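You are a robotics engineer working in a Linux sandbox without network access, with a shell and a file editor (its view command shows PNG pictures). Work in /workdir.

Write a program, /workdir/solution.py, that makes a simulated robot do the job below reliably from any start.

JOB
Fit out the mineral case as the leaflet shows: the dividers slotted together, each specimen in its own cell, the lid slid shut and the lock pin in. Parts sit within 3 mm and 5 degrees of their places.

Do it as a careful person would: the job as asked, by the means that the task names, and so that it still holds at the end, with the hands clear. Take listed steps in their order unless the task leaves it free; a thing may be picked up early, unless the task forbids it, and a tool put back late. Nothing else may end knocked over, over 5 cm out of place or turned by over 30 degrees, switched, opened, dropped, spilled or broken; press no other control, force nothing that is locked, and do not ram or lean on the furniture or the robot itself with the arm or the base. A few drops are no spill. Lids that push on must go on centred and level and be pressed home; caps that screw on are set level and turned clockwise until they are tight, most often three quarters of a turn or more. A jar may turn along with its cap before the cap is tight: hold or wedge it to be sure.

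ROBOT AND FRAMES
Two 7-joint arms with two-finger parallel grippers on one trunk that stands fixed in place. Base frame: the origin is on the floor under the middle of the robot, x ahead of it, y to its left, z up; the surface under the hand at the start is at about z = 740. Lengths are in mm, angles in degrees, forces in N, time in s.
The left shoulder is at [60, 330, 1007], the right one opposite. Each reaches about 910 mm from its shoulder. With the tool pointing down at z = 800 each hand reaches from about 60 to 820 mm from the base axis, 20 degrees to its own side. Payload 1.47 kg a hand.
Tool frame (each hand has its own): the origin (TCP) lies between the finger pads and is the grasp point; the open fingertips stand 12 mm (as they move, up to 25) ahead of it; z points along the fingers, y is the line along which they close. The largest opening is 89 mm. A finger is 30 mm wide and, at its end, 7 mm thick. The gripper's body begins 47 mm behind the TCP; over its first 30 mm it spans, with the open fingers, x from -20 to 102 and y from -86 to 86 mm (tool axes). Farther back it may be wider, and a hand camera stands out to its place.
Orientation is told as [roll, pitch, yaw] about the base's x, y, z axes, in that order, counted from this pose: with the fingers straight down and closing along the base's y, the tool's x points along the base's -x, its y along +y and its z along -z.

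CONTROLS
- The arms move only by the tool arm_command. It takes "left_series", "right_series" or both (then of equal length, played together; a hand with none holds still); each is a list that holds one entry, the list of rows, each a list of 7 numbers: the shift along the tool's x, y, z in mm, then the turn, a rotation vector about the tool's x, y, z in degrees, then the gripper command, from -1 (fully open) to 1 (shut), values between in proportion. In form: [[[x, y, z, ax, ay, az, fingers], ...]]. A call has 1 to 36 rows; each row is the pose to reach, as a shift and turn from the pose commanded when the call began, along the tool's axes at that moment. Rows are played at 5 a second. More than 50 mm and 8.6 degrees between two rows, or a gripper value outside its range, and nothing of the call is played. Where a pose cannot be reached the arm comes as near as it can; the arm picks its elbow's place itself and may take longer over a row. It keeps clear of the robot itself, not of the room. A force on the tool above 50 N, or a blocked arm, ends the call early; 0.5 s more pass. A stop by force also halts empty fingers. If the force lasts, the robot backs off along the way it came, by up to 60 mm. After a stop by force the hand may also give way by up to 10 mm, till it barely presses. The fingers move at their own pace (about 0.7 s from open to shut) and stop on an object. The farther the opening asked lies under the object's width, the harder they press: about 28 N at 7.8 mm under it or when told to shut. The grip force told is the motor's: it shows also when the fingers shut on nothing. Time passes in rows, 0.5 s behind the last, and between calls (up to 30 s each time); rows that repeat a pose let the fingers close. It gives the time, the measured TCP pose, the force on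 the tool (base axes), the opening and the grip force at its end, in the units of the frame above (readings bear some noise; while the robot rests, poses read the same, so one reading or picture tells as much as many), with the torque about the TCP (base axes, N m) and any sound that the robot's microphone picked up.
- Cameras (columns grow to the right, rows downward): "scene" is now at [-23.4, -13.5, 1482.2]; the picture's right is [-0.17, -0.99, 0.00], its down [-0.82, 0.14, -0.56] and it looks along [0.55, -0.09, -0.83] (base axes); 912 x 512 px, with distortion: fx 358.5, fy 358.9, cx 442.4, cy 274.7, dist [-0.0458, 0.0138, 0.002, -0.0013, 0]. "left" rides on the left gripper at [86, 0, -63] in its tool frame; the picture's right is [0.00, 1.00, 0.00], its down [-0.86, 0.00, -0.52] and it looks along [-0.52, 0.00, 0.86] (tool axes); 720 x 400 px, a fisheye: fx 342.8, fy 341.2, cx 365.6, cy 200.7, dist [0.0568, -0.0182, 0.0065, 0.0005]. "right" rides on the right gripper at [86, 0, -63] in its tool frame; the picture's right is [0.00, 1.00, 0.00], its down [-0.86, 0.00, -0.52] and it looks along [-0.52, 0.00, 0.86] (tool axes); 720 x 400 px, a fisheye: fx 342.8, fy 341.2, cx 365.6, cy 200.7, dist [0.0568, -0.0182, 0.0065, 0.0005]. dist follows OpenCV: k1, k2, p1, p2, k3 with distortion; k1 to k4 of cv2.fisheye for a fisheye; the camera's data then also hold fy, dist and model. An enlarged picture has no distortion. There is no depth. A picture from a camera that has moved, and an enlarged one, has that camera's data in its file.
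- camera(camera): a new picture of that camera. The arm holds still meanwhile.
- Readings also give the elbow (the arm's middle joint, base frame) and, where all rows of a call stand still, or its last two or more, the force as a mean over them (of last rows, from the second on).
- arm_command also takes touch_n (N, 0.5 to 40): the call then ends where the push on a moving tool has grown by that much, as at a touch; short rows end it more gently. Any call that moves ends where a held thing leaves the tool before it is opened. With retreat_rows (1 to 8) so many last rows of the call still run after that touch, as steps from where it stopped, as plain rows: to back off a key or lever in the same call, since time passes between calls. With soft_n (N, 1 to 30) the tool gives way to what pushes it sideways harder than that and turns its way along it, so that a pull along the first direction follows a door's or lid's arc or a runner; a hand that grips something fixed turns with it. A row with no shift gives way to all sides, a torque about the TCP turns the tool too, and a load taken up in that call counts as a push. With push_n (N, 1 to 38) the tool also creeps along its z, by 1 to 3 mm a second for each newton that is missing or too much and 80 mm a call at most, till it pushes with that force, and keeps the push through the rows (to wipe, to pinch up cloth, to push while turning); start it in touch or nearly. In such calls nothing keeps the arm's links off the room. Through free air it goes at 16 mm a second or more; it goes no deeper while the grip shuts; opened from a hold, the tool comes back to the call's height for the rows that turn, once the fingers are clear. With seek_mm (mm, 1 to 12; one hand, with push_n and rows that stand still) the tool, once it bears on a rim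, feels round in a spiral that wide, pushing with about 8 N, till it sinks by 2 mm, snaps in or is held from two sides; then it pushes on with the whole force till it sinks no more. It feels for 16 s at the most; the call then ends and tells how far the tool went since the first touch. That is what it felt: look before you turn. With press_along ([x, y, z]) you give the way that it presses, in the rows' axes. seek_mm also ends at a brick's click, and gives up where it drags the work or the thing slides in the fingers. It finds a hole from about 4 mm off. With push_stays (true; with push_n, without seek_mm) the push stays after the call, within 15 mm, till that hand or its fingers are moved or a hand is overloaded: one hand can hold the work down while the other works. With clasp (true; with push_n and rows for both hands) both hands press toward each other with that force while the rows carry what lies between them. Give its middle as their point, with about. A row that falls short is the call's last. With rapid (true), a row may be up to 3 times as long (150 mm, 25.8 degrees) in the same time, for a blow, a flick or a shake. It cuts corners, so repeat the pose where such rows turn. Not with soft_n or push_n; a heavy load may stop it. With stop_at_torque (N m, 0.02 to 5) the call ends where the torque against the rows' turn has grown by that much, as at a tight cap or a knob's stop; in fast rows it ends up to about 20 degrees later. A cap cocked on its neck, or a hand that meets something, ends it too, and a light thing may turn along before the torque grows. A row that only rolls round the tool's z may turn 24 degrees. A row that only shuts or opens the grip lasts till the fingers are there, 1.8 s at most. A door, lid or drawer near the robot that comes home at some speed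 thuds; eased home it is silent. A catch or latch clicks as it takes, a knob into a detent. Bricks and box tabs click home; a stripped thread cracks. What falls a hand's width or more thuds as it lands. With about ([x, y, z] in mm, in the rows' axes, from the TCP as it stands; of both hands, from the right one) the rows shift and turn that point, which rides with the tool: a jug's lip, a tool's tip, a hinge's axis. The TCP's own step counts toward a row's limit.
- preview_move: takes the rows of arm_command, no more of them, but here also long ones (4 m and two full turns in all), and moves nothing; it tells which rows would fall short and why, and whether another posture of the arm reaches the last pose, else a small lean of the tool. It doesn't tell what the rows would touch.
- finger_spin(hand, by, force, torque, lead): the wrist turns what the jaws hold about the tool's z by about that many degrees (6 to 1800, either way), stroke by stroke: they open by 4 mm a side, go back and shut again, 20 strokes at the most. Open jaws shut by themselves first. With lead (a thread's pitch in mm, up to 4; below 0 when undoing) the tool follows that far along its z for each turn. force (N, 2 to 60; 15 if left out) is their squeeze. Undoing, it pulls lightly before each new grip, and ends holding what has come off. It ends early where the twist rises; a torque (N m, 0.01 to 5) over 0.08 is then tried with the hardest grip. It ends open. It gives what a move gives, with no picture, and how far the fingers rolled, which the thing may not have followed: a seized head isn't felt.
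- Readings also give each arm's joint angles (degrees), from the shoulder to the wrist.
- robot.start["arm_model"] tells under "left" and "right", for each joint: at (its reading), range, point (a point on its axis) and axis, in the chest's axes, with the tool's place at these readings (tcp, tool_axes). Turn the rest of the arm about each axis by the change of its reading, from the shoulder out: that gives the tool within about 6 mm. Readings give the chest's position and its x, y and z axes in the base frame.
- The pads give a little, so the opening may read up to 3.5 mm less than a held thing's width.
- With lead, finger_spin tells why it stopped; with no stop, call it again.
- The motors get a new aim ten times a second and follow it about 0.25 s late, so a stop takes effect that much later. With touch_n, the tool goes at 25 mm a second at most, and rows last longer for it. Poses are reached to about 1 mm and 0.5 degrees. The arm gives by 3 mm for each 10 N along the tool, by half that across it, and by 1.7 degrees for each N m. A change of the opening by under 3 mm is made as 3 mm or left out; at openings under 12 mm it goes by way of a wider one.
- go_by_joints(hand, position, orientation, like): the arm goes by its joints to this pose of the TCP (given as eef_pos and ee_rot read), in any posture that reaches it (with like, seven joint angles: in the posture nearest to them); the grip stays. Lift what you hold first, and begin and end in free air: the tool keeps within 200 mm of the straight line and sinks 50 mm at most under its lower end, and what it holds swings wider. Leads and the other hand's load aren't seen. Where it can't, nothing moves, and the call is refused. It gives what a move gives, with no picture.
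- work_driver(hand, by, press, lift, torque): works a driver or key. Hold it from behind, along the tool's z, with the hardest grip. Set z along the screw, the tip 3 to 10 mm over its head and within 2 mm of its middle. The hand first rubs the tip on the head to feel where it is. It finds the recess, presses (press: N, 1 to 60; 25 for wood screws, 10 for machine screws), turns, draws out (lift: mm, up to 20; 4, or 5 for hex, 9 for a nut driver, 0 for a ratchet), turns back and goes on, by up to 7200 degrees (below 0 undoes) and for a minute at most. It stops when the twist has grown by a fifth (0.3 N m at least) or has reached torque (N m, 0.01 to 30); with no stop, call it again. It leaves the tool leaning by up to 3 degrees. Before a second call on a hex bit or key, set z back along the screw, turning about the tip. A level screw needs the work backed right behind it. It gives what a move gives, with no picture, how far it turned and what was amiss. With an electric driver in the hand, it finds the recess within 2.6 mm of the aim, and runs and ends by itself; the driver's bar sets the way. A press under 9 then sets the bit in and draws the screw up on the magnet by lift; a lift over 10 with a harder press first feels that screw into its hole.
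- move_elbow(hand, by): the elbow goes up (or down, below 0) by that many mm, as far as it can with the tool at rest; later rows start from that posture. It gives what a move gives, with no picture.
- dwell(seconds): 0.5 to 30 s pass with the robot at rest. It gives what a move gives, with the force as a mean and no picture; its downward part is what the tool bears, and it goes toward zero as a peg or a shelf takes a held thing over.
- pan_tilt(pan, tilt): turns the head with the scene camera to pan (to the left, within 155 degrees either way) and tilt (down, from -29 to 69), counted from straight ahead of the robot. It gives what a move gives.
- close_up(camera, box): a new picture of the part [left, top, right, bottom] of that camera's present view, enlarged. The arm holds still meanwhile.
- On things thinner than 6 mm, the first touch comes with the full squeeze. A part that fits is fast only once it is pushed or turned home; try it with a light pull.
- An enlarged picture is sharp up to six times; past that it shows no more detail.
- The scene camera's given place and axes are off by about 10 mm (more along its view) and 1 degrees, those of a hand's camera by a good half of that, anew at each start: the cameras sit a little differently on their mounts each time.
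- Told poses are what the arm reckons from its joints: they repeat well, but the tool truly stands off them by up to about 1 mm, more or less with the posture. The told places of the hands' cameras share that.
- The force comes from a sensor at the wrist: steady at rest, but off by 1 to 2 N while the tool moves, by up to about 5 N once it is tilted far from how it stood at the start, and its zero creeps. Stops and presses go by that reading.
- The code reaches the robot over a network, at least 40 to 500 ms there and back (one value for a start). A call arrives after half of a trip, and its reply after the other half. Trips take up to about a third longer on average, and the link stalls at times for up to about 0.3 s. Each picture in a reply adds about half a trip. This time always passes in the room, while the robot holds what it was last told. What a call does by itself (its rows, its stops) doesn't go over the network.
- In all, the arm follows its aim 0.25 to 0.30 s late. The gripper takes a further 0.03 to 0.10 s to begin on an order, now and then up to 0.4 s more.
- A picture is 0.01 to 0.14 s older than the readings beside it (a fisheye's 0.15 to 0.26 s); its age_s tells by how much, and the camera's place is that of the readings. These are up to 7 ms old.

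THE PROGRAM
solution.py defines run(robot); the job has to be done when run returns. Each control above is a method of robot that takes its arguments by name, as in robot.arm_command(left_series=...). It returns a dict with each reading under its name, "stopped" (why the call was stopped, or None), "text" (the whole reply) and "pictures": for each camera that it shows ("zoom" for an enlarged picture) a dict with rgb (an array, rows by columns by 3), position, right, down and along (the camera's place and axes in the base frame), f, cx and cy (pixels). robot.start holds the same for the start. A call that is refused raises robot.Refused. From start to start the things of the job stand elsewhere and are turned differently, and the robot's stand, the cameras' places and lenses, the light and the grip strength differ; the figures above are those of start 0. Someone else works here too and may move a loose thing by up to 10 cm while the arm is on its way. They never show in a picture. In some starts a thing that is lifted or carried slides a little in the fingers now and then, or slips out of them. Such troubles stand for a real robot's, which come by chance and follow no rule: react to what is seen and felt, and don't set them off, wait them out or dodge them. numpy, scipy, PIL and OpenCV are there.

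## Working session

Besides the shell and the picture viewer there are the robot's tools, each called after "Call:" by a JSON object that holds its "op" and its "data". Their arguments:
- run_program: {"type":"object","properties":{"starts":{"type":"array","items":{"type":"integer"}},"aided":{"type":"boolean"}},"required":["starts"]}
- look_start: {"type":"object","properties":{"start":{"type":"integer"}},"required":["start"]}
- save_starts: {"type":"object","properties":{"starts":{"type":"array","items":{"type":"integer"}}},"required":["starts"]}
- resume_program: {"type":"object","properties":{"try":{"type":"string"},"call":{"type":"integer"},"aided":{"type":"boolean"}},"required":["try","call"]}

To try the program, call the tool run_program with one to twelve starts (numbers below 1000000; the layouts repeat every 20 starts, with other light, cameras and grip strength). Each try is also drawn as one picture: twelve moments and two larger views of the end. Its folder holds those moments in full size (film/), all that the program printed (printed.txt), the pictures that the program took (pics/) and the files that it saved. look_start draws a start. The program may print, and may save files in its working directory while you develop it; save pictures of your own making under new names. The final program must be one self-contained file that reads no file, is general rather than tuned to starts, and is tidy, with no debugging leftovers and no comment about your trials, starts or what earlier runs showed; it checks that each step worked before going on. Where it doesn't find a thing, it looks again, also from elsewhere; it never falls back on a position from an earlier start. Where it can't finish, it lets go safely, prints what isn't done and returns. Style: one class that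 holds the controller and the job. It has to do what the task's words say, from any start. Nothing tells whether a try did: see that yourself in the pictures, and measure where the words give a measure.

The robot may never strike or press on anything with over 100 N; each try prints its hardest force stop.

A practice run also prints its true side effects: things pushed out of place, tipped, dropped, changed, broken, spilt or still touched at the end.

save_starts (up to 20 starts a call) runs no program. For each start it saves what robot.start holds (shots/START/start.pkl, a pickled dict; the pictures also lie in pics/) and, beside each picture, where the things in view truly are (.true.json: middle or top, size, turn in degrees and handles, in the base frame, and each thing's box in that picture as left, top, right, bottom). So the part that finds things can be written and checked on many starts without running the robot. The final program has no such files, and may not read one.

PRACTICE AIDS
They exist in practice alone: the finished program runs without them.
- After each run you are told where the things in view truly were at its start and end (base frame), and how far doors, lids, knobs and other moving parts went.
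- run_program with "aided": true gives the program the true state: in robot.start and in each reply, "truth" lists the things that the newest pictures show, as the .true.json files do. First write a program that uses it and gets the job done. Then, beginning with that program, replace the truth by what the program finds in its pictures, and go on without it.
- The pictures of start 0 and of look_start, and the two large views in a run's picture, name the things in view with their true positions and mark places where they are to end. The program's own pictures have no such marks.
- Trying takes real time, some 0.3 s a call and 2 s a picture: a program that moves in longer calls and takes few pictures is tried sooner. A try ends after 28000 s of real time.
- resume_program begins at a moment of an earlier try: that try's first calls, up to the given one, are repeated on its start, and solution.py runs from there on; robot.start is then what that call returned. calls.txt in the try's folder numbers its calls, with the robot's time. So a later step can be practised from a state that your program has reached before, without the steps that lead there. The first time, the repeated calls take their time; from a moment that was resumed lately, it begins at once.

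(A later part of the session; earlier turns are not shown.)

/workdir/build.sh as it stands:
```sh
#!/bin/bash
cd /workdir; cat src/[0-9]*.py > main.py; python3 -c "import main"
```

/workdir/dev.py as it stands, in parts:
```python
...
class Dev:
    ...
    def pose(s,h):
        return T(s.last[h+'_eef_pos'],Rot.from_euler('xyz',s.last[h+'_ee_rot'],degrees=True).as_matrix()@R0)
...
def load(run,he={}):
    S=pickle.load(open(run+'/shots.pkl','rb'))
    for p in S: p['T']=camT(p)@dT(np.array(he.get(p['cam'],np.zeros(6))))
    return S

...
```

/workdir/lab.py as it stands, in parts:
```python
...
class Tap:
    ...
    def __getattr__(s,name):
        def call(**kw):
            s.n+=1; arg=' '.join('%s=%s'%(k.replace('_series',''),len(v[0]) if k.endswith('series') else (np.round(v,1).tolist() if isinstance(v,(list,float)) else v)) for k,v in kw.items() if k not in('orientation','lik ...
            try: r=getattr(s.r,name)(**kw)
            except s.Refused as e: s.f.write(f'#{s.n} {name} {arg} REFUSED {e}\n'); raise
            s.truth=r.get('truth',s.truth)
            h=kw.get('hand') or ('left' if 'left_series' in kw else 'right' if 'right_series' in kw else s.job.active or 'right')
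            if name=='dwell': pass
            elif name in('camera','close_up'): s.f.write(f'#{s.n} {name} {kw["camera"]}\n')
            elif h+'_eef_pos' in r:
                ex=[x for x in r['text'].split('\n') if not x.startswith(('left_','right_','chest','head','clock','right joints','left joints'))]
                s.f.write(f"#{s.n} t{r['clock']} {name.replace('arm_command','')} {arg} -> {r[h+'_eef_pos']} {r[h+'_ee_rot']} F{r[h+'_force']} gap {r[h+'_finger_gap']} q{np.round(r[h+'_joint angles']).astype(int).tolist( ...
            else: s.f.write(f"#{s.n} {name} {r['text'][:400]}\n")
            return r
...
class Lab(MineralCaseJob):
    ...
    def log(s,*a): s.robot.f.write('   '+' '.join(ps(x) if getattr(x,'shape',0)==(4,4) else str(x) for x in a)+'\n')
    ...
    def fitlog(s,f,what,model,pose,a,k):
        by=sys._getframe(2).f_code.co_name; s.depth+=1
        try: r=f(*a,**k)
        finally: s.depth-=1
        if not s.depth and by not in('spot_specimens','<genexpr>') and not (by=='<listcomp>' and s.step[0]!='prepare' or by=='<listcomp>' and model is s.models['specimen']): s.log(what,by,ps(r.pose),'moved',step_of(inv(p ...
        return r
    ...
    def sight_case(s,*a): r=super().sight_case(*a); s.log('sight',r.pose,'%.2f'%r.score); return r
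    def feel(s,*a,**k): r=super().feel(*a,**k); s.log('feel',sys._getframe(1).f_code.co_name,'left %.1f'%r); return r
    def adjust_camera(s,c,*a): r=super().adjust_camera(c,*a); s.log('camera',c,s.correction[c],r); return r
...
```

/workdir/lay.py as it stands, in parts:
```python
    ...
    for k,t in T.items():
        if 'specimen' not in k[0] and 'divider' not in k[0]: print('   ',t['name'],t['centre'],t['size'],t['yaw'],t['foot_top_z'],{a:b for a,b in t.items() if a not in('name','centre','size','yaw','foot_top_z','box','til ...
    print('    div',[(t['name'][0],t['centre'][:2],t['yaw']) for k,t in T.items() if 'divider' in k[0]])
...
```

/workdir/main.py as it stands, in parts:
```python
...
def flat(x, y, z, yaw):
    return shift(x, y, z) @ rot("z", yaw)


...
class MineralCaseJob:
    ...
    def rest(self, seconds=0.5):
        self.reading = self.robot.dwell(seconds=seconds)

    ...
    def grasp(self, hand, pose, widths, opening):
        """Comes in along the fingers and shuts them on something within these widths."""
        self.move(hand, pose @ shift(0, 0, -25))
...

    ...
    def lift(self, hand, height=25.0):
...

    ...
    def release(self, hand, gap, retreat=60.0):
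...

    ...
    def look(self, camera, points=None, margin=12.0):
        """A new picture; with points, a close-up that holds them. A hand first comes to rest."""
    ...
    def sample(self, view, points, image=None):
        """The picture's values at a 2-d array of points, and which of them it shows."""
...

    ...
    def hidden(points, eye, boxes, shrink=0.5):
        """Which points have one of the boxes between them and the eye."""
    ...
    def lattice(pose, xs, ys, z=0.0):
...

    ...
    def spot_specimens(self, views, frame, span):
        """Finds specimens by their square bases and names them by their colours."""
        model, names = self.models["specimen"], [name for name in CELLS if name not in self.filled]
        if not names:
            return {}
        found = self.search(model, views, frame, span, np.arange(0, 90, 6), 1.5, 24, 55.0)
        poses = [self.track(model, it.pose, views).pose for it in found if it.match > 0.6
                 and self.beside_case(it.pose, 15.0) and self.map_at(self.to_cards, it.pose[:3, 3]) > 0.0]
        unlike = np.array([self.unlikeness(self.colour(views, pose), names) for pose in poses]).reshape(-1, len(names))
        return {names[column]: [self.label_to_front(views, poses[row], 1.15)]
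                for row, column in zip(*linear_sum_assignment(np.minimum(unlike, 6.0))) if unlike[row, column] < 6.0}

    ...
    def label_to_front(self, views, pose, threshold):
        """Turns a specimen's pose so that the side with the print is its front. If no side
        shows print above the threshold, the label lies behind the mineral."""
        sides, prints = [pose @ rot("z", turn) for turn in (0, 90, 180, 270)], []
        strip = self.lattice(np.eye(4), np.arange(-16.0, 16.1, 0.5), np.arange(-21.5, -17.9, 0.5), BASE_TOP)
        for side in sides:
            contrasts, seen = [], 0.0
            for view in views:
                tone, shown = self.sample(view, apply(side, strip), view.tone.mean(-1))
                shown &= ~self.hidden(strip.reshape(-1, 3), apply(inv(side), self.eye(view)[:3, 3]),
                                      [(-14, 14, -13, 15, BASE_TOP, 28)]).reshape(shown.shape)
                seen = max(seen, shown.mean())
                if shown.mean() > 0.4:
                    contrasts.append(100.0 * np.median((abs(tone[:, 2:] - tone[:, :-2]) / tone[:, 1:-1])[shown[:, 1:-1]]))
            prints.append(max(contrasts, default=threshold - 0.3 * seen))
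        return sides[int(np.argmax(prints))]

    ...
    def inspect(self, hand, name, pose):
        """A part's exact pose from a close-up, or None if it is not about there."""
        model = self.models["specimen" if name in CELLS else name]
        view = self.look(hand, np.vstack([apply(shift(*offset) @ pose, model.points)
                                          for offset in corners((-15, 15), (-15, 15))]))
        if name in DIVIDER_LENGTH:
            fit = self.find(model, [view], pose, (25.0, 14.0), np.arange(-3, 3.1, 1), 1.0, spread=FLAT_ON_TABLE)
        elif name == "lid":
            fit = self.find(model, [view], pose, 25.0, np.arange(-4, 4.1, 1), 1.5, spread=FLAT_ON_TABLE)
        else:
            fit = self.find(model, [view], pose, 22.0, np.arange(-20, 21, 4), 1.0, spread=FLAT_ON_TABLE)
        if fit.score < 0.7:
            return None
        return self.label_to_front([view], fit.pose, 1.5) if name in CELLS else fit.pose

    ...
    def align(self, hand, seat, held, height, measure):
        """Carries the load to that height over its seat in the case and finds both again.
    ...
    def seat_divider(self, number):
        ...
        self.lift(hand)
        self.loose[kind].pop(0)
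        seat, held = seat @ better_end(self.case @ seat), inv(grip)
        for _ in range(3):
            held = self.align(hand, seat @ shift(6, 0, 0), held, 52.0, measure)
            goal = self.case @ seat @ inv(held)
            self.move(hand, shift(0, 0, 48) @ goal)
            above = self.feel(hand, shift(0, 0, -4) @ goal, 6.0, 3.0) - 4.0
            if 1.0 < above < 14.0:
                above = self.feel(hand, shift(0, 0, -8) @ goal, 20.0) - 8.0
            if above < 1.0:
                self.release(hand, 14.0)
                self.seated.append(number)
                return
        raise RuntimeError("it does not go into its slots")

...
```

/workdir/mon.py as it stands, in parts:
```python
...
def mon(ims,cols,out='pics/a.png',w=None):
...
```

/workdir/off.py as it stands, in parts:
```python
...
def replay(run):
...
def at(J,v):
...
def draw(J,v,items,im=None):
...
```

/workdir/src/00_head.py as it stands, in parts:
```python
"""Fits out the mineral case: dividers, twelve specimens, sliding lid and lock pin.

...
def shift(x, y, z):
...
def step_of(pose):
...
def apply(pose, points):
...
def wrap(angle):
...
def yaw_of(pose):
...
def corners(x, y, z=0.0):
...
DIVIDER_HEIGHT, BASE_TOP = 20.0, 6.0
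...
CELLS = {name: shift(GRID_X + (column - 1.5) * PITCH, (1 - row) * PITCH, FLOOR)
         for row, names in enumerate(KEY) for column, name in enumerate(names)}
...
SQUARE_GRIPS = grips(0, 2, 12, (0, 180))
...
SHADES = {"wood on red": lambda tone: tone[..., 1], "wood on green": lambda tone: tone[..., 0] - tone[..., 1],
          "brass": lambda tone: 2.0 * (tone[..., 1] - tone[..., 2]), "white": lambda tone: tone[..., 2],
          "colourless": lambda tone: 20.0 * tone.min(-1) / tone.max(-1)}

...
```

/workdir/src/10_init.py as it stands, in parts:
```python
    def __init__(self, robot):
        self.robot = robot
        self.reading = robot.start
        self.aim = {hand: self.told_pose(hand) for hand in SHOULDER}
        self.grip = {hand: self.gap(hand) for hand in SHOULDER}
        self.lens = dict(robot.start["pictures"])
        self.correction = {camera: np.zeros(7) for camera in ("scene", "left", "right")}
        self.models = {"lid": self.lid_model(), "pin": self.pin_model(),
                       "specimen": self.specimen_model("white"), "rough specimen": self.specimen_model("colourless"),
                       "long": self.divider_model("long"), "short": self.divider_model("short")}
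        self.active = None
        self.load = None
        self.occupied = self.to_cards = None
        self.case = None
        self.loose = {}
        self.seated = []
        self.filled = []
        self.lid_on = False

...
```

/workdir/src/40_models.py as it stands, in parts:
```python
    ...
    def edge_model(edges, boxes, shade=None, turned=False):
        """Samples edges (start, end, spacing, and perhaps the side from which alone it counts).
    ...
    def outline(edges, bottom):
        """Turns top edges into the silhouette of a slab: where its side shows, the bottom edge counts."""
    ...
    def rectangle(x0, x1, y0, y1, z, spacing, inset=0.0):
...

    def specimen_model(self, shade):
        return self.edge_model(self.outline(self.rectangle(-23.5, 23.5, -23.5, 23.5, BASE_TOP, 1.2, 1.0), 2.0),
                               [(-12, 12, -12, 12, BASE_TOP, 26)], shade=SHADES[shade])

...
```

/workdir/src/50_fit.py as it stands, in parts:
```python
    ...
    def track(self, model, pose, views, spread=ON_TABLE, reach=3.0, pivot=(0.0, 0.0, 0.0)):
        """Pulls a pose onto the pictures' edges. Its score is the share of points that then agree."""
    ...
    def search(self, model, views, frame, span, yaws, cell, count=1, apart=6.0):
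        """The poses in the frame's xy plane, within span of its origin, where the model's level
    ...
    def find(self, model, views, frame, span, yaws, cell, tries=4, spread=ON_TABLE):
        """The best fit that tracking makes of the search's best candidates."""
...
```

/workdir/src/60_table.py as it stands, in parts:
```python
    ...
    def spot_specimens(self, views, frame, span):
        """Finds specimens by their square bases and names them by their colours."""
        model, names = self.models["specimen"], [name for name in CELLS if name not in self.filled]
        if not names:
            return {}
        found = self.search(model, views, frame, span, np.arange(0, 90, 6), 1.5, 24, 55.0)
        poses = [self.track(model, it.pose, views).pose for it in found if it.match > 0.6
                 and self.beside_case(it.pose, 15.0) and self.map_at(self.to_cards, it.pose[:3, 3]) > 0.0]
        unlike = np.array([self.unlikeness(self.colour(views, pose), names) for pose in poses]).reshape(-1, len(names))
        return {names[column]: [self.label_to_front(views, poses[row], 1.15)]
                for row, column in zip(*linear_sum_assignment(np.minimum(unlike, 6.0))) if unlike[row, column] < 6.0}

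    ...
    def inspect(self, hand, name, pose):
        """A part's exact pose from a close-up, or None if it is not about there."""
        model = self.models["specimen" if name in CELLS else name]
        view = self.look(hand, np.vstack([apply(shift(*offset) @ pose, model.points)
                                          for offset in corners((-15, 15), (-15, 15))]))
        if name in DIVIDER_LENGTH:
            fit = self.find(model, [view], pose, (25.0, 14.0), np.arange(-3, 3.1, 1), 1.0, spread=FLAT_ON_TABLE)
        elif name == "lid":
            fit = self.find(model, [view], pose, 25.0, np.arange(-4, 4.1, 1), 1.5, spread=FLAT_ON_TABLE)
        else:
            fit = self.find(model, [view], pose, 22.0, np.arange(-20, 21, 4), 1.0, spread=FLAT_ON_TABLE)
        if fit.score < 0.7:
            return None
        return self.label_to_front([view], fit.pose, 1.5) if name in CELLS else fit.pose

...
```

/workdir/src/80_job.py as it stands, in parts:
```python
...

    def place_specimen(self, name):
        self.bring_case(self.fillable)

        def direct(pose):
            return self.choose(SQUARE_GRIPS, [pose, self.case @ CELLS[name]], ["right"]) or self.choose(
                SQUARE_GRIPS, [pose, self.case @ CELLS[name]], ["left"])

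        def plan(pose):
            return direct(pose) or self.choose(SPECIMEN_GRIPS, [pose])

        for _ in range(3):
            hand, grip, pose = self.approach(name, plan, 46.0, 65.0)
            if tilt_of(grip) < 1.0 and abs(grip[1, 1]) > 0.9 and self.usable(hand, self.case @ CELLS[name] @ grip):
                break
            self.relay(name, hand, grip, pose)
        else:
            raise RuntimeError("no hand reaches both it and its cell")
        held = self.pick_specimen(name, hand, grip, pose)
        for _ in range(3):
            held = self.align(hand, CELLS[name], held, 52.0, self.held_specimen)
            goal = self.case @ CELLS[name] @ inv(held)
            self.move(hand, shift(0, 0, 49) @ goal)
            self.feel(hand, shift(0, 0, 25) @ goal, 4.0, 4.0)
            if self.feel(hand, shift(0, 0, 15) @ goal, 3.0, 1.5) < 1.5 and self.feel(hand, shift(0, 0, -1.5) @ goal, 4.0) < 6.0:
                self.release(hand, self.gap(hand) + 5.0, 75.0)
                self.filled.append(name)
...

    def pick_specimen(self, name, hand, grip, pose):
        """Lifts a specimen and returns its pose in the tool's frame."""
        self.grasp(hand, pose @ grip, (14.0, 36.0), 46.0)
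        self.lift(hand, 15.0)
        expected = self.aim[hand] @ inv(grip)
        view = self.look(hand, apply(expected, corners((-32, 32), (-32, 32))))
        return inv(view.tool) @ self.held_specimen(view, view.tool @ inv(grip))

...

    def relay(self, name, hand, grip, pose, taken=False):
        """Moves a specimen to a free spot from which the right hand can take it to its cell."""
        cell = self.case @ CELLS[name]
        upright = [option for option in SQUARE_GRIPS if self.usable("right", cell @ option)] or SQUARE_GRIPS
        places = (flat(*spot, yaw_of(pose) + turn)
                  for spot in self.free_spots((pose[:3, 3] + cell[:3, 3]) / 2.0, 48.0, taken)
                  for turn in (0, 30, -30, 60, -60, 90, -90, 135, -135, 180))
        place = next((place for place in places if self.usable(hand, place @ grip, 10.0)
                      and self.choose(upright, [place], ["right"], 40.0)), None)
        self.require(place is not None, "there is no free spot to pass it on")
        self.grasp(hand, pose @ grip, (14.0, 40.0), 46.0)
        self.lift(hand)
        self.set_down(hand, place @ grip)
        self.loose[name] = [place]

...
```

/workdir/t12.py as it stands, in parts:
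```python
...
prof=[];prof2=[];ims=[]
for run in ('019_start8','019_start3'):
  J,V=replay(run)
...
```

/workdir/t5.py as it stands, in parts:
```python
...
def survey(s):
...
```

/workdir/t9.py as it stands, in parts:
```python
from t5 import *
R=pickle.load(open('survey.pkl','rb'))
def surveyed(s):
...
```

```bash
cd /workdir && python3 - <<'E'
def sub(f,a,b,n=1):
    s=open(f).read(); assert s.count(a)==n,(f,a,s.count(a)); open(f,'w').write(s.replace(a,b))
sub('src/40_models.py','''    def specimen_model(self, shade):
        return self.edge_model(self.outline(self.rectangle(-23.5, 23.5, -23.5, 23.5, BASE_TOP, 1.2, 1.0), 2.0),
                               [(-12, 12, -12, 12, BASE_TOP, 26)], shade=SHADES[shade])''','''    def specimen_model(self, with_label):
        edges = self.outline(self.rectangle(-23.5, 23.5, -23.5, 23.5, BASE_TOP, 1.2, 1.0), 2.0)
        if with_label:
            label = self.rectangle(-18.0, 18.0, -22.1, -15.9, BASE_TOP, 0.0, 0.7)
            edges += [(start, end, spacing) for (start, end, _), spacing in zip(label, (2.0, 0.3, 2.0, 0.3))]
        return self.edge_model(edges, [(-12, 12, -12, 12, BASE_TOP, 26)], shade=SHADES["white"])''')
sub('src/10_init.py','"specimen": self.specimen_model("white"), "rough specimen": self.specimen_model("colourless"),','"base": self.specimen_model(False), "specimen": self.specimen_model(True),')
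sub('src/00_head.py','''"white": lambda tone: tone[..., 2],
          "colourless": lambda tone: 20.0 * tone.min(-1) / tone.max(-1)}''','''
          "white": lambda tone: 2.5 * tone.min(-1) - 1.5 * tone.max(-1)}''')
sub('src/00_head.py','tone[..., 2]), \n','tone[..., 2]),\n')
sub('src/60_table.py','model, names = self.models["specimen"]','model, names = self.models["base"]')
sub('src/60_table.py','self.models["specimen" if name in CELLS','self.models["base" if name in CELLS')
s=open('src/80_job.py').read()
a=s.index('    def pick_specimen'); b=s.index('    def relay')
s=s[:a]+'''    def pick_specimen(self, hand, grip, pose):
        """Lifts a specimen and returns its pose in the tool's frame."""
        self.grasp(hand, pose @ grip, (14.0, 36.0), 46.0)
        self.lift(hand, 15.0)
        view = self.look(hand, apply(self.aim[hand] @ inv(grip), corners((-32, 32), (-32, 32))))
        fit = self.find(self.models["specimen"], [view], view.tool @ inv(grip) @ shift(0, 2, 0), 6.0,
                        np.arange(-12, 13, 3), 0.7, 4, (5, 5, 3, 0, 0, 10))
        return inv(view.tool) @ fit.pose

    def held_specimen(self, view, pose):
        """A specimen can slide in the fingers only along their pads."""
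        model = self.models["specimen"]
        fits = [self.track(model, pose @ shift(x, 0, z), [view], (5, 0, 5, 0, 0, 0), 1.5)
                for z in (0, -2, -4, -6, 2) for x in (0, -3, 3)]
        fit = max(fits, key=lambda fit: fit.score - 0.01 * norm(fit.pose[:3, 3] - pose[:3, 3]))
        return self.track(model, fit.pose, [view], (1, 1, 0, 0, 0, 3), 0.7).pose

'''+s[b:]
s=s.replace('self.pick_specimen(name, hand','self.pick_specimen(hand')
open('src/80_job.py','w').write(s)
E
./build.sh; cat > t11.py <<'E'
from off import *
for run in ('019_start8','019_start3'):
  J,V=replay(run)
  for n,v in V.items():
    if v.step[0]=='place_specimen' and v.by in('align','pick_specimen'):
        at(J,v); name=v.step[1][0]
        if v.by!='align':
            g=min(SQUARE_GRIPS,key=lambda g:abs(wrap(yaw_of(v.tool@inv(g))-yaw_of(J.loose[name][0]))))
            f=J.find(J.models['specimen'],[v],v.tool@inv(g)@shift(0,2,-2),6.0,np.arange(-12,13,3),0.7,4,(5,5,3,0,0,10)); held=inv(v.tool)@f.pose; sc=f.score; continue
        P=J.held_specimen(v,v.tool@held)
        t=[a for a in v.truth if name in a['name']]
        print(n,name[:4],'%.2f'%sc,step_of(inv(v.tool@held)@P)[[0,1,2,5]].round(1), t and (P[:3,3]-[*t[0]['centre'][:2],t[0]['foot_top_z'][0]]).round(1)); held=inv(v.tool)@P
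E
time python3 t11.py; time python3 t9.py
```

```text
156 pyri 1.00 [-0.   0.1  0.1  0.7] [0.8 1.1 0.8]
163 pyri 1.00 [ 0.  -0.   0.  -0.1] [1.  0.9 1. ]
169 pyri 1.00 [ 0.  -0.   0.  -0.1] [1.5 0.6 1. ]
200 pyri 1.00 [-0.   0.1  0.1  0.6] [1.5 0.2 0.4]
206 pyri 1.00 [-0.  -0.   0.1 -0.1] [1.3 0.2 0.9]
212 pyri 1.00 [-0.1 -0.   0.   0.1] [1.  0.4 0.6]
241 pyri 0.80 [-0.1  0.2  0.3  0.4] [1.4 1.2 0.9]
261 mala 0.82 [-0.1  0.1  0.2  0.7] [1.1 0.7 0.7]
297 quar 1.00 [-0.1  0.   0.1  0.5] [0.9 0.4 0.1]
317 garn 1.00 [-1.2 -0.  -3.1  0.8] [0.6 1.  1.2]
324 garn 1.00 [-0.2 -0.   0.   0.4] [-0.   0.2  0.9]
344 lapi 1.00 [-0.   0.   0.   0.4] [0.4 0.4 1. ]
350 lapi 1.00 [-0.8  0.2  0.9  0.8] [0.3 1.8 1.7]
356 lapi 1.00 [-0.5  0.3  0.9  0.9] [1.  1.7 4.4]
387 lapi 1.00 [-0.  -0.  -0.   0.3] [ 0.1 -0.   0.6]
434 calc 0.96 [-0.3  0.1  0.4  0.6] [1.1 1.6 1.1]
458 obsi 1.00 [-0.1  0.1  0.2  0.6] [0.3 0.  0.7]
478 sulp 0.81 [ 0.   0.  -0.   0.5] [0.  0.5 1.1]
498 amet 1.00 [-0.2 -0.1  0.2  0.1] [0.6 0.7 0.1]
541 gale 1.00 [-0.1  0.   0.1  0.2] [0.3 0.5 0.3]
561 rhod 0.99 [ 2.2 -0.   0.3 -0.8] []
581 amaz 1.00 [ 0.   0.  -0.1  0.3] []
144 pyri 0.81 [-0.3  0.2  0.4  0.6] [0.6 0.9 1. ]
168 mala 0.86 [-0.3 -0.   0.4  0.3] [0.6 0.4 0.9]
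0 13s 12 [] l1 l1 l56 s25 | s0 s1 s1 l29 2 3 True False
1 13s 12 [] l1 l2 l58 l58 | s2 s2 s2 l28 2 3 True False
2 12s 12 [] l0 l0 l55 s26 | s0 s1 s0 l30 2 3 True False
3 13s 12 [] l3 l3 l55 s29 | s3 s3 s2 l28 2 3 True True
4 13s 12 [] l0 l1 l57 l54 | s0 s1 s1 l29 2 3 True True
5 13s 11 ['galena missing'] l2 l0 l56 l761 | s2 s0 s2 l29 2 3 True False
6 13s 11 [] l2 l2 l54 s28 | s2 s2 s1 l30 2 3 True True
7 12s 12 [] l2 l2 s26 l55 | s2 s2 s3 l29 2 3 True False
8 12s 12 [] l3 l3 l55 l57 | s3 s2 s3 l30 2 3 True True
9 14s 12 [] l3 l3 s24 l25 | s3 s3 s3 l28 2 3 True True
10 13s 12 ['quartz yaw'] l2 l3 s24 l59 | s2 s2 s2 l27 2 3 False True
11 14s 12 [] l0 l0 l59 l59 | s0 s0 s0 l29 2 3 True False
12 13s 12 ['galena yaw'] l1 l1 l55 l57 | s1 s0 s3 l29 2 3 True False
13 13s 12 [] l15 l13 l69 s9 | s17 l45 l17 s10 2 3 True False
14 12s 11 ['galena missing'] l2 l0 s26 l54 | s2 s1 s1 l28 2 3 True True
15 14s 12 [] l1 l1 l58 l57 | s1 s1 s2 l30 2 3 True True
16 14s 11 ['malachite missing'] l2 l2 l21 l22 | s2 s2 s2 l29 2 3 True False
17 13s 12 ['quartz yaw'] l1 l1 l55 l60 | s1 s1 s2 l28 2 3 True True
18 14s 12 [] l0 l1 l56 l776 | s1 s1 s0 l30 2 3 True True
19 13s 12 [] l2 l2 l20 l23 | s2 s2 s2 l30 2 3 True False
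real	0m7.667s
user	0m7.337s
sys	0m0.417s

real	4m23.092s
user	4m17.585s
sys	0m3.765s
```

```bash
cd /workdir && cat > t12.py <<'E'
from t5 import *
from off import *
R=pickle.load(open('survey.pkl','rb'))
def prints(J,views,pose):
    strip=J.lattice(np.eye(4),np.arange(-14.,14.1,.5),np.arange(-21.,-16.9,.5),BASE_TOP); out=[]
    for turn in (0,90,180,270):
        side=pose@rot('z',turn); c=[]
        for view in views:
            tone,shown=J.sample(view,apply(side,strip),view.tone.mean(-1))
            shown&=~J.hidden(strip.reshape(-1,3),apply(inv(side),J.eye(view)[:3,3]),[(-14,14,-13,15,BASE_TOP,28)]).reshape(shown.shape)
            if shown.mean()>0.4:
                d=100*(abs(tone[:,2:]-tone[:,:-2])/tone[:,1:-1])[shown[:,1:-1]]; c.append(np.percentile(d,[50,65,80]))
        out.append(np.max(c,0) if c else [np.nan]*3)
    return out
A=[]
for s in range(20):
    if s==13: continue
    J,V,T=survey(s); J.correction['scene']=R[s]['corr']
    for a in T:
        if 'specimen' in a['name']:
            P=flat(*a['centre'][:2],740,a['yaw']); f=J.search(J.models['base'],V[1:7],P,5.,(-3,0,3),1.5)[0]
            A.append(prints(J,V[1:7],J.track(J.models['base'],f.pose,V[1:7]).pose))
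B=[]
for run in ('019_start8','019_start3'):
  J,V=replay(run)
  for n,v in V.items():
    if v.step[0]=='place_specimen' and v.by=='inspect' and n<600:
        at(J,v); t=[a for a in v.truth if v.step[1][0] in a['name']]
        if t: B.append(prints(J,[v],J.track(J.models['base'],flat(*t[0]['centre'][:2],740,t[0]['yaw']),[v],FLAT_ON_TABLE,1.0).pose))
for X in (A,B):
    X=np.array(X)
    for k in range(3): print(k,'label',np.nanpercentile(X[:,0,k],[0,2,10,50]),'other',np.nanpercentile(X[:,1:,k],[50,90,98,100]),'wrong',(np.nanmax(X[:,1:,k],1)>X[:,0,k]).sum(),'hidden',np.isnan(X[:,0,k]).sum(),len(X))
E
python3 t12.py 2>&1 | tail -8; cat > t11.py <<'E'
from off import *
J,V=replay('019_start8'); ims=[]
for n in (558,561,258,475):
    v=at(J,V[n]); name=v.step[1][0]
    g=min(SQUARE_GRIPS,key=lambda g:abs(wrap(yaw_of(v.tool@inv(g))-yaw_of(J.case if v.by=='align' else J.loose[name][0]))))
    f=J.find(J.models['specimen'],[v],v.tool@inv(g)@shift(0,2,-2),6.0,np.arange(-12,13,3),0.7,4,(5,5,3,0,0,10))
    im=draw(J,v,[(J.models['specimen'],f.pose)]); im=im[200:500,110:680] if n!=561 else cv2.resize(im[330:500,220:540],None,fx=1.78,fy=1.78)
    ims.append(cv2.resize(im,None,fx=1.3,fy=1.3))
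mon(ims,2)
E
python3 t11.py
```

```text
0 label [0.71 1.05 1.52 2.75] other [0.42 0.75 1.06 3.26] wrong 1 hidden 38 190
1 label [1.49 1.62 2.56 4.34] other [0.54 0.96 1.45 6.15] wrong 0 hidden 38 190
2 label [2.28 3.04 4.08 6.54] other [ 0.72  1.33  2.35 10.4 ] wrong 1 hidden 38 190
0 label [ 9.06  9.42 10.01 14.39] other [0.62 1.06 1.13 1.15] wrong 0 hidden 4 70
1 label [29.1  30.51 31.24 32.24] other [0.85 1.44 1.53 1.56] wrong 0 hidden 4 70
2 label [44.15 45.16 48.12 57.17] other [1.17 2.05 2.12 2.14] wrong 0 hidden 4 70
```

View /workdir/pics/a.png

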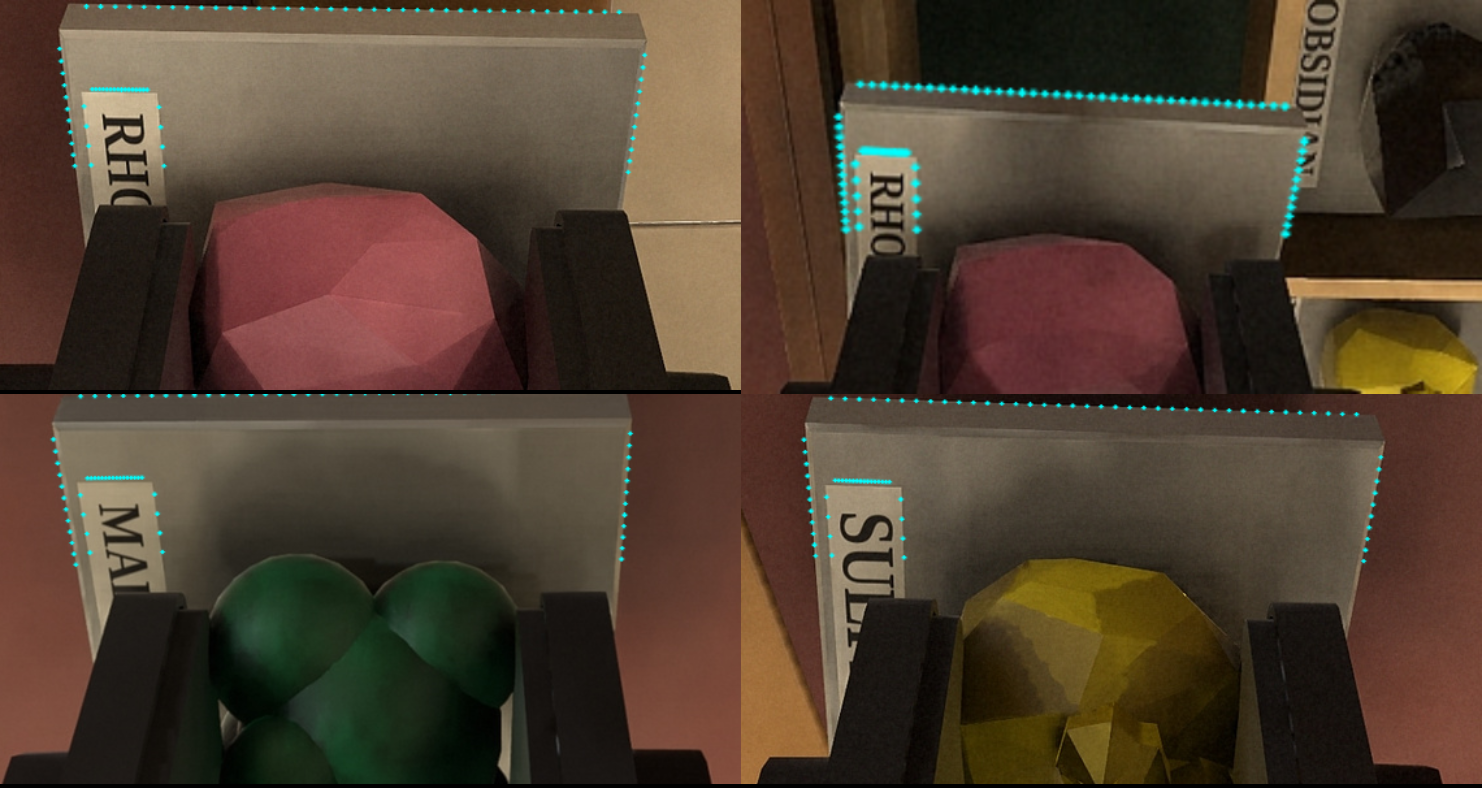

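```bash
cd /workdir && cat > ed.py <<'E'
def sub(f,a,b,n=1):
    import glob; f=glob.glob('/workdir/src/'+f+'*')[0] if not f.endswith('.py') else f
    s=open(f).read(); assert s.count(a)==n,(f,a,s.count(a)); open(f,'w').write(s.replace(a,b))
def between(f,a,b,new):
    import glob; f=glob.glob('/workdir/src/'+f+'*')[0]
    s=open(f).read(); i=s.index(a); j=s.index(b,i+1) if b else len(s); open(f,'w').write(s[:i]+new+s[j:])
E
python3 - <<'E'
from ed import *
sub('40','-22.1, -15.9, BASE_TOP, 0.0','-22.1, -15.9, BASE_TOP + 0.5, 0.0')
sub('60','np.arange(-16.0, 16.1, 0.5), np.arange(-21.5, -17.9, 0.5)','np.arange(-14.0, 14.1, 0.5), np.arange(-21.0, -16.9, 0.5)')
sub('60','''                    contrasts.append(100.0 * np.median((abs(tone[:, 2:] - tone[:, :-2]) / tone[:, 1:-1])[shown[:, 1:-1]]))''','''                    change = 100.0 * abs(tone[:, 2:] - tone[:, :-2]) / tone[:, 1:-1]
                    contrasts.append(np.percentile(change[shown[:, 1:-1]], 65))''')
sub('60','poses[row], 1.15)','poses[row], 1.55)')
sub('60','fit.pose, 1.5) if','fit.pose, 6.0) if')
sub('80','''            if 1.0 < above < 14.0:''','''            if 1.5 < above < 14.0:''')
sub('80','''            if above < 1.0:
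                self.release(hand, 14.0)''','''            if above < 1.5:
                self.release(hand, 14.0)''')
sub('lab.py',"by not in('spot_specimens','<genexpr>')","by not in('spot_specimens','<genexpr>','calibrate','measure') and not (by=='<listcomp>' and sys._getframe(3).f_code.co_name=='held_specimen')")
sub('lab.py',"and not (by=='<listcomp>' and s.step[0]!='prepare' or by=='<listcomp>' and model is s.models['specimen'])","and by!='<listcomp>' and not (by=='held_specimen')")
sub('lab.py',"    def feel(s","""    def align(s,h,seat,held,*a): r=super().align(h,seat,held,*a); s.log('held moved',step_of(inv(held)@r).round(1)); return r
    def feel(s""")
sub('lab.py',"{'EX '+str(ex) if ex else ''}","{'EX '+str(ex) if ex else ''}")
sub('lab.py',"'clock','right joints'","'clock','stopped','right joints'")
E
./build.sh
```

```text
(no output)
```

Call:
{"op": "run_program", "data": {"starts": [3,5,0,10,13,1], "aided": true}}

```text
start 3: the program ran to its end; ended at 1174 s after 807 calls; force stops 0; side effects: none; picture: runs/020_start3/film.png
truly, at the start (base frame, mm): mineral case middle [434.0, -239.0, 765.0], turned -85.0 degrees; short divider middle [286.0, -504.0, 757.0], turned -94.0 degrees; short divider middle [315.0, -506.0, 757.0], turned -94.0 degrees; short divider middle [345.0, -508.0, 757.0], turned -94.0 degrees; long divider middle [375.0, -510.0, 757.0], turned -94.0 degrees; long divider middle [405.0, -512.0, 757.0], turned -94.0 degrees; pyrite specimen middle [467.0, 301.0, 755.0], turned -165.0 degrees; malachite specimen middle [263.0, 127.0, 755.0], turned 16.0 degrees; quartz specimen middle [550.0, 30.0, 755.0], turned -98.0 degrees; garnet specimen middle [586.0, -355.0, 753.0], turned -75.0 degrees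; lapis specimen middle [270.0, -162.0, 754.0], turned 93.0 degrees; calcite specimen middle [440.0, 2.0, 753.0], turned -67.0 degrees; obsidian specimen middle [357.0, 105.0, 755.0], turned -49.0 degrees; sulphur specimen middle [334.0, -50.0, 755.0], turned -81.0 degrees; amethyst specimen middle [264.0, 43.0, 755.0], turned -28.0 degrees; galena specimen middle [538.0, 211.0, 754.0], turned 28.0 degrees
truly, at the end (base frame, mm): mineral case middle [435.0, -239.0, 765.0], turned -86.0 degrees; short divider middle [439.0, -289.0, 757.0], turned 4.0 degrees; short divider middle [431.0, -181.0, 757.0], turned 4.0 degrees; short divider middle [435.0, -235.0, 757.0], turned 4.0 degrees; long divider middle [407.0, -238.0, 757.0], turned 94.0 degrees; long divider middle [462.0, -233.0, 757.0], turned 94.0 degrees; pyrite specimen middle [483.0, -151.0, 762.0], turned -86.0 degrees; malachite specimen middle [487.0, -205.0, 762.0], turned -86.0 degrees; quartz specimen middle [491.0, -258.0, 762.0], turned -85.0 degrees; garnet specimen middle [495.0, -312.0, 760.0], turned -86.0 degrees; lapis specimen middle [429.0, -155.0, 761.0], turned -86.0 degrees; calcite specimen middle [433.0, -208.0, 760.0], turned -86.0 degrees; obsidian specimen middle [437.0, -263.0, 762.0], turned -86.0 degrees; sulphur specimen middle [441.0, -316.0, 762.0], turned -86.0 degrees; amethyst specimen middle [375.0, -160.0, 762.0], turned -86.0 degrees; galena specimen middle [378.0, -214.0, 761.0], turned -86.0 degrees
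seat_divider(3,): it does not go into its slots.
insert_pin(): the pin does not go home.
insert_pin(): it is nowhere to be seen within reach.
insert_pin(): it is nowhere to be seen within reach.
insert_pin(): it is nowhere to be seen within reach.
insert_pin(): it is nowhere to be seen within reach.
Not done: the pin

start 5: the program ran to its end; ended at 1202 s after 638 calls; force stops 0; side effects: none; picture: runs/020_start5/film.png
truly, at the start (base frame, mm): mineral case middle [495.0, -158.0, 765.0], turned -90.0 degrees; short divider middle [340.0, -445.0, 757.0], turned -90.0 degrees; short divider middle [370.0, -445.0, 757.0], turned -90.0 degrees; short divider middle [400.0, -445.0, 757.0], turned -90.0 degrees; long divider middle [430.0, -445.0, 757.0], turned -90.0 degrees; long divider middle [460.0, -445.0, 757.0], turned -90.0 degrees; pyrite specimen middle [460.0, 305.0, 755.0], turned -23.0 degrees; malachite specimen middle [637.0, 327.0, 755.0], turned 160.0 degrees; quartz specimen middle [585.0, 217.0, 755.0], turned -55.0 degrees; garnet specimen middle [339.0, -52.0, 753.0], turned -101.0 degrees; lapis specimen middle [504.0, 65.0, 754.0], turned -87.0 degrees; calcite specimen middle [582.0, 128.0, 753.0], turned -125.0 degrees; obsidian specimen middle [363.0, 296.0, 755.0], turned 169.0 degrees; sulphur specimen middle [343.0, 95.0, 755.0], turned -174.0 degrees; amethyst specimen middle [470.0, 224.0, 755.0], turned -56.0 degrees; galena specimen middle [632.0, -140.0, 754.0], turned 172.0 degrees
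truly, at the end (base frame, mm): mineral case middle [518.0, 24.0, 765.0], turned -113.0 degrees; short divider middle [499.0, -22.0, 757.0], turned -23.0 degrees; short divider middle [542.0, 77.0, 757.0], turned -23.0 degrees; short divider middle [520.0, 27.0, 757.0], turned -23.0 degrees; long divider middle [496.0, 37.0, 757.0], turned 67.0 degrees; long divider middle [545.0, 17.0, 757.0], turned 67.0 degrees; pyrite specimen middle [601.0, 79.0, 762.0], turned -114.0 degrees; malachite specimen middle [580.0, 30.0, 762.0], turned -113.0 degrees; quartz specimen middle [559.0, -20.0, 762.0], turned -113.0 degrees; garnet specimen middle [538.0, -69.0, 760.0], turned -113.0 degrees; lapis specimen middle [552.0, 101.0, 761.0], turned -113.0 degrees; calcite specimen middle [531.0, 51.0, 760.0], turned -114.0 degrees; obsidian specimen middle [509.0, 2.0, 762.0], turned -114.0 degrees; sulphur specimen middle [488.0, -49.0, 762.0], turned -114.0 degrees; amethyst specimen middle [503.0, 122.0, 762.0], turned -114.0 degrees; galena specimen middle [481.0, 73.0, 761.0], turned -113.0 degrees
slide_lid(): the lid jams in its grooves.
insert_pin(): there is no room to take the pin up.
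insert_pin(): there is no room to take the pin up.
insert_pin(): there is no room to take the pin up.
insert_pin(): there is no room to take the pin up.
insert_pin(): there is no room to take the pin up.
Not done: the pin

start 0: the program ran to its end; ended at 868 s after 511 calls; force stops 0; side effects: none; picture: runs/020_start0/film.png
truly, at the start (base frame, mm): mineral case middle [447.0, -127.0, 765.0], turned 6.0 degrees; short divider middle [332.0, -410.0, 757.0], turned -82.0 degrees; short divider middle [361.0, -406.0, 757.0], turned -82.0 degrees; short divider middle [391.0, -402.0, 757.0], turned -82.0 degrees; long divider middle [421.0, -398.0, 757.0], turned -82.0 degrees; long divider middle [451.0, -394.0, 757.0], turned -82.0 degrees; pyrite specimen middle [649.0, 204.0, 755.0], turned -4.0 degrees; malachite specimen middle [559.0, 361.0, 755.0], turned -85.0 degrees; quartz specimen middle [573.0, 261.0, 755.0], turned -38.0 degrees; garnet specimen middle [442.0, 343.0, 753.0], turned 145.0 degrees; lapis specimen middle [406.0, 166.0, 754.0], turned 2.0 degrees; calcite specimen middle [593.0, 66.0, 753.0], turned -76.0 degrees; obsidian specimen middle [356.0, 285.0, 755.0], turned 60.0 degrees; sulphur specimen middle [661.0, -119.0, 755.0], turned 163.0 degrees; amethyst specimen middle [481.0, 216.0, 755.0], turned -150.0 degrees; galena specimen middle [395.0, 81.0, 754.0], turned -110.0 degrees
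truly, at the end (base frame, mm): mineral case middle [491.0, 115.0, 765.0], turned -65.0 degrees; short divider middle [513.0, 68.0, 757.0], turned 25.0 degrees; short divider middle [467.0, 166.0, 757.0], turned 25.0 degrees; short divider middle [489.0, 118.0, 757.0], turned 25.0 degrees; long divider middle [514.0, 129.0, 757.0], turned -65.0 degrees; long divider middle [465.0, 106.0, 757.0], turned -65.0 degrees; pyrite specimen middle [504.0, 213.0, 762.0], turned -65.0 degrees; malachite specimen middle [528.0, 164.0, 762.0], turned -65.0 degrees; quartz specimen middle [550.0, 115.0, 762.0], turned -65.0 degrees; garnet specimen middle [573.0, 66.0, 760.0], turned -65.0 degrees; lapis specimen middle [457.0, 191.0, 761.0], turned -66.0 degrees; calcite specimen middle [478.0, 141.0, 760.0], turned -66.0 degrees; obsidian specimen middle [501.0, 93.0, 762.0], turned -65.0 degrees; sulphur specimen middle [524.0, 43.0, 762.0], turned -64.0 degrees; amethyst specimen middle [407.0, 168.0, 762.0], turned -65.0 degrees; galena specimen middle [430.0, 118.0, 761.0], turned -65.0 degrees
The case is fitted out and locked.

start 10: the program ran to its end; ended at 378 s after 218 calls; force stops 0; side effects: none; picture: runs/020_start10/film.png
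truly, at the start (base frame, mm): mineral case middle [697.0, -208.0, 765.0], turned 112.0 degrees; short divider middle [448.0, -505.0, 757.0], turned -104.0 degrees; short divider middle [477.0, -512.0, 757.0], turned -104.0 degrees; short divider middle [506.0, -519.0, 757.0], turned -104.0 degrees; long divider middle [535.0, -527.0, 757.0], turned -104.0 degrees; long divider middle [564.0, -534.0, 757.0], turned -104.0 degrees; pyrite specimen middle [509.0, 291.0, 755.0], turned -67.0 degrees; malachite specimen middle [741.0, 134.0, 755.0], turned 60.0 degrees; quartz specimen middle [412.0, 208.0, 755.0], turned 59.0 degrees; garnet specimen middle [426.0, -224.0, 753.0], turned -74.0 degrees; lapis specimen middle [499.0, 17.0, 754.0], turned -40.0 degrees; calcite specimen middle [727.0, 33.0, 753.0], turned -101.0 degrees; obsidian specimen middle [540.0, 124.0, 755.0], turned -93.0 degrees; sulphur specimen middle [702.0, 252.0, 755.0], turned -24.0 degrees; amethyst specimen middle [669.0, 158.0, 755.0], turned 87.0 degrees; galena specimen middle [518.0, -169.0, 754.0], turned 90.0 degrees
truly, at the end (base frame, mm): mineral case middle [697.0, -208.0, 765.0], turned 112.0 degrees; short divider middle [448.0, -505.0, 757.0], turned -104.0 degrees; short divider middle [477.0, -512.0, 757.0], turned -104.0 degrees; short divider middle [506.0, -519.0, 757.0], turned -104.0 degrees; long divider middle [535.0, -527.0, 757.0], turned -104.0 degrees; long divider middle [564.0, -534.0, 757.0], turned -104.0 degrees; pyrite specimen middle [509.0, 291.0, 755.0], turned -67.0 degrees; malachite specimen middle [741.0, 134.0, 755.0], turned 60.0 degrees; quartz specimen middle [412.0, 208.0, 755.0], turned 59.0 degrees; garnet specimen middle [426.0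, -224.0, 753.0], turned -74.0 degrees; lapis specimen middle [499.0, 17.0, 754.0], turned -40.0 degrees; calcite specimen middle [727.0, 33.0, 753.0], turned -101.0 degrees; obsidian specimen middle [540.0, 124.0, 755.0], turned -93.0 degrees; sulphur specimen middle [702.0, 252.0, 755.0], turned -24.0 degrees; amethyst specimen middle [669.0, 158.0, 755.0], turned 87.0 degrees; galena specimen middle [518.0, -169.0, 754.0], turned 90.0 degrees
prepare(): the left hand did not get there.
prepare(): the left hand did not get there.
prepare(): the left hand did not get there.
prepare(): the left hand did not get there.
prepare(): the left hand did not get there.
Not done: finding the case, divider 1, divider 2, divider 3, divider 4, divider 5, pyrite, malachite, quartz, garnet, lapis, calcite, obsidian, sulphur, amethyst, galena, rhodonite, amazonite, the lid, the pin

start 13: the program ran to its end; ended at 639 s after 357 calls; force stops 0; side effects: none; picture: runs/020_start13/film.png
truly, at the start (base frame, mm): mineral case middle [599.0, -166.0, 765.0], turned 165.0 degrees; short divider middle [402.0, -444.0, 757.0], turned -89.0 degrees; short divider middle [432.0, -443.0, 757.0], turned -89.0 degrees; short divider middle [462.0, -442.0, 757.0], turned -89.0 degrees; long divider middle [492.0, -441.0, 757.0], turned -89.0 degrees; long divider middle [522.0, -441.0, 757.0], turned -89.0 degrees; pyrite specimen middle [712.0, 330.0, 755.0], turned 19.0 degrees; malachite specimen middle [415.0, 171.0, 755.0], turned 173.0 degrees; quartz specimen middle [532.0, 280.0, 755.0], turned -134.0 degrees; garnet specimen middle [818.0, -38.0, 753.0], turned -74.0 degrees; lapis specimen middle [434.0, 14.0, 754.0], turned -136.0 degrees; calcite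 specimen middle [571.0, 15.0, 753.0], turned -77.0 degrees; obsidian specimen middle [625.0, 364.0, 755.0], turned 99.0 degrees; sulphur specimen middle [481.0, 195.0, 755.0], turned -179.0 degrees; amethyst specimen middle [427.0, 351.0, 755.0], turned -80.0 degrees; galena specimen middle [528.0, 88.0, 754.0], turned 165.0 degrees
truly, at the end (base frame, mm): mineral case middle [599.0, -168.0, 765.0], turned 164.0 degrees; short divider middle [551.0, -154.0, 757.0], turned 74.0 degrees; short divider middle [655.0, -183.0, 757.0], turned 74.0 degrees; short divider middle [603.0, -169.0, 757.0], turned 74.0 degrees; long divider middle [610.0, -143.0, 757.0], turned -16.0 degrees; long divider middle [596.0, -195.0, 757.0], turned -16.0 degrees; pyrite specimen middle [667.0, -242.0, 762.0], turned 164.0 degrees; malachite specimen middle [614.0, -227.0, 762.0], turned 164.0 degrees; quartz specimen middle [562.0, -213.0, 762.0], turned 164.0 degrees; garnet specimen middle [858.0, -20.0, 753.0], turned -27.0 degrees; lapis specimen middle [434.0, 14.0, 754.0], turned -136.0 degrees; calcite specimen middle [571.0, 15.0, 753.0], turned -77.0 degrees; obsidian specimen middle [625.0, 364.0, 755.0], turned 99.0 degrees; sulphur specimen middle [481.0, 195.0, 755.0], turned -179.0 degrees; amethyst specimen middle [427.0, 351.0, 755.0], turned -80.0 degrees; galena specimen middle [528.0, 88.0, 754.0], turned 165.0 degrees
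place_specimen('garnet',): the fingers met something on their way down.
place_specimen('garnet',): the fingers missed it.
place_specimen('garnet',): the fingers missed it.
place_specimen('garnet',): the fingers missed it.
place_specimen('garnet',): it is nowhere to be seen within reach.
Not done: garnet, lapis, calcite, obsidian, sulphur, amethyst, galena, rhodonite, amazonite, the lid, the pin

start 1: the program ran to its end; ended at 325 s after 172 calls; force stops 0; side effects: none; picture: runs/020_start1/film.png
truly, at the start (base frame, mm): mineral case middle [599.0, -158.0, 765.0], turned -90.0 degrees; short divider middle [432.0, -458.0, 757.0], turned -98.0 degrees; short divider middle [462.0, -462.0, 757.0], turned -98.0 degrees; short divider middle [491.0, -466.0, 757.0], turned -98.0 degrees; long divider middle [521.0, -470.0, 757.0], turned -98.0 degrees; long divider middle [551.0, -474.0, 757.0], turned -98.0 degrees; pyrite specimen middle [580.0, 182.0, 755.0], turned 171.0 degrees; malachite specimen middle [455.0, -101.0, 755.0], turned 5.0 degrees; quartz specimen middle [615.0, 313.0, 755.0], turned -125.0 degrees; garnet specimen middle [774.0, -192.0, 753.0], turned -96.0 degrees; lapis specimen middle [777.0, -111.0, 754.0], turned 152.0 degrees; calcite specimen middle [673.0, 98.0, 753.0], turned -115.0 degrees; obsidian specimen middle [473.0, 194.0, 755.0], turned 81.0 degrees; sulphur specimen middle [433.0, -3.0, 755.0], turned -51.0 degrees; amethyst specimen middle [735.0, 324.0, 755.0], turned -173.0 degrees; galena specimen middle [750.0, 2.0, 754.0], turned -167.0 degrees
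truly, at the end (base frame, mm): mineral case middle [599.0, -158.0, 765.0], turned -90.0 degrees; short divider middle [431.0, -457.0, 757.0], turned -98.0 degrees; short divider middle [473.0, -442.0, 755.0], turned -94.0 degrees; short divider middle [489.0, -466.0, 757.0], turned -98.0 degrees; long divider middle [572.0, -155.0, 757.0], turned 90.0 degrees; long divider middle [626.0, -156.0, 757.0], turned 90.0 degrees; pyrite specimen middle [580.0, 182.0, 755.0], turned 171.0 degrees; malachite specimen middle [455.0, -101.0, 755.0], turned 5.0 degrees; quartz specimen middle [615.0, 313.0, 755.0], turned -125.0 degrees; garnet specimen middle [774.0, -192.0, 753.0], turned -96.0 degrees; lapis specimen middle [777.0, -111.0, 754.0], turned 152.0 degrees; calcite specimen middle [673.0, 98.0, 753.0], turned -115.0 degrees; obsidian specimen middle [473.0, 194.0, 755.0], turned 81.0 degrees; sulphur specimen middle [433.0, -3.0, 755.0], turned -51.0 degrees; amethyst specimen middle [735.0, 324.0, 755.0], turned -173.0 degrees; galena specimen middle [750.0, 2.0, 754.0], turned -167.0 degrees
seat_divider(2,): it was lost on the way.
seat_divider(2,): the fingers met something on their way down.
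seat_divider(2,): the fingers met something on their way down.
seat_divider(2,): the fingers met something on their way down.
seat_divider(2,): the fingers met something on their way down.
Not done: divider 3, divider 4, divider 5, pyrite, malachite, quartz, garnet, lapis, calcite, obsidian, sulphur, amethyst, galena, rhodonite, amazonite, the lid, the pin
```

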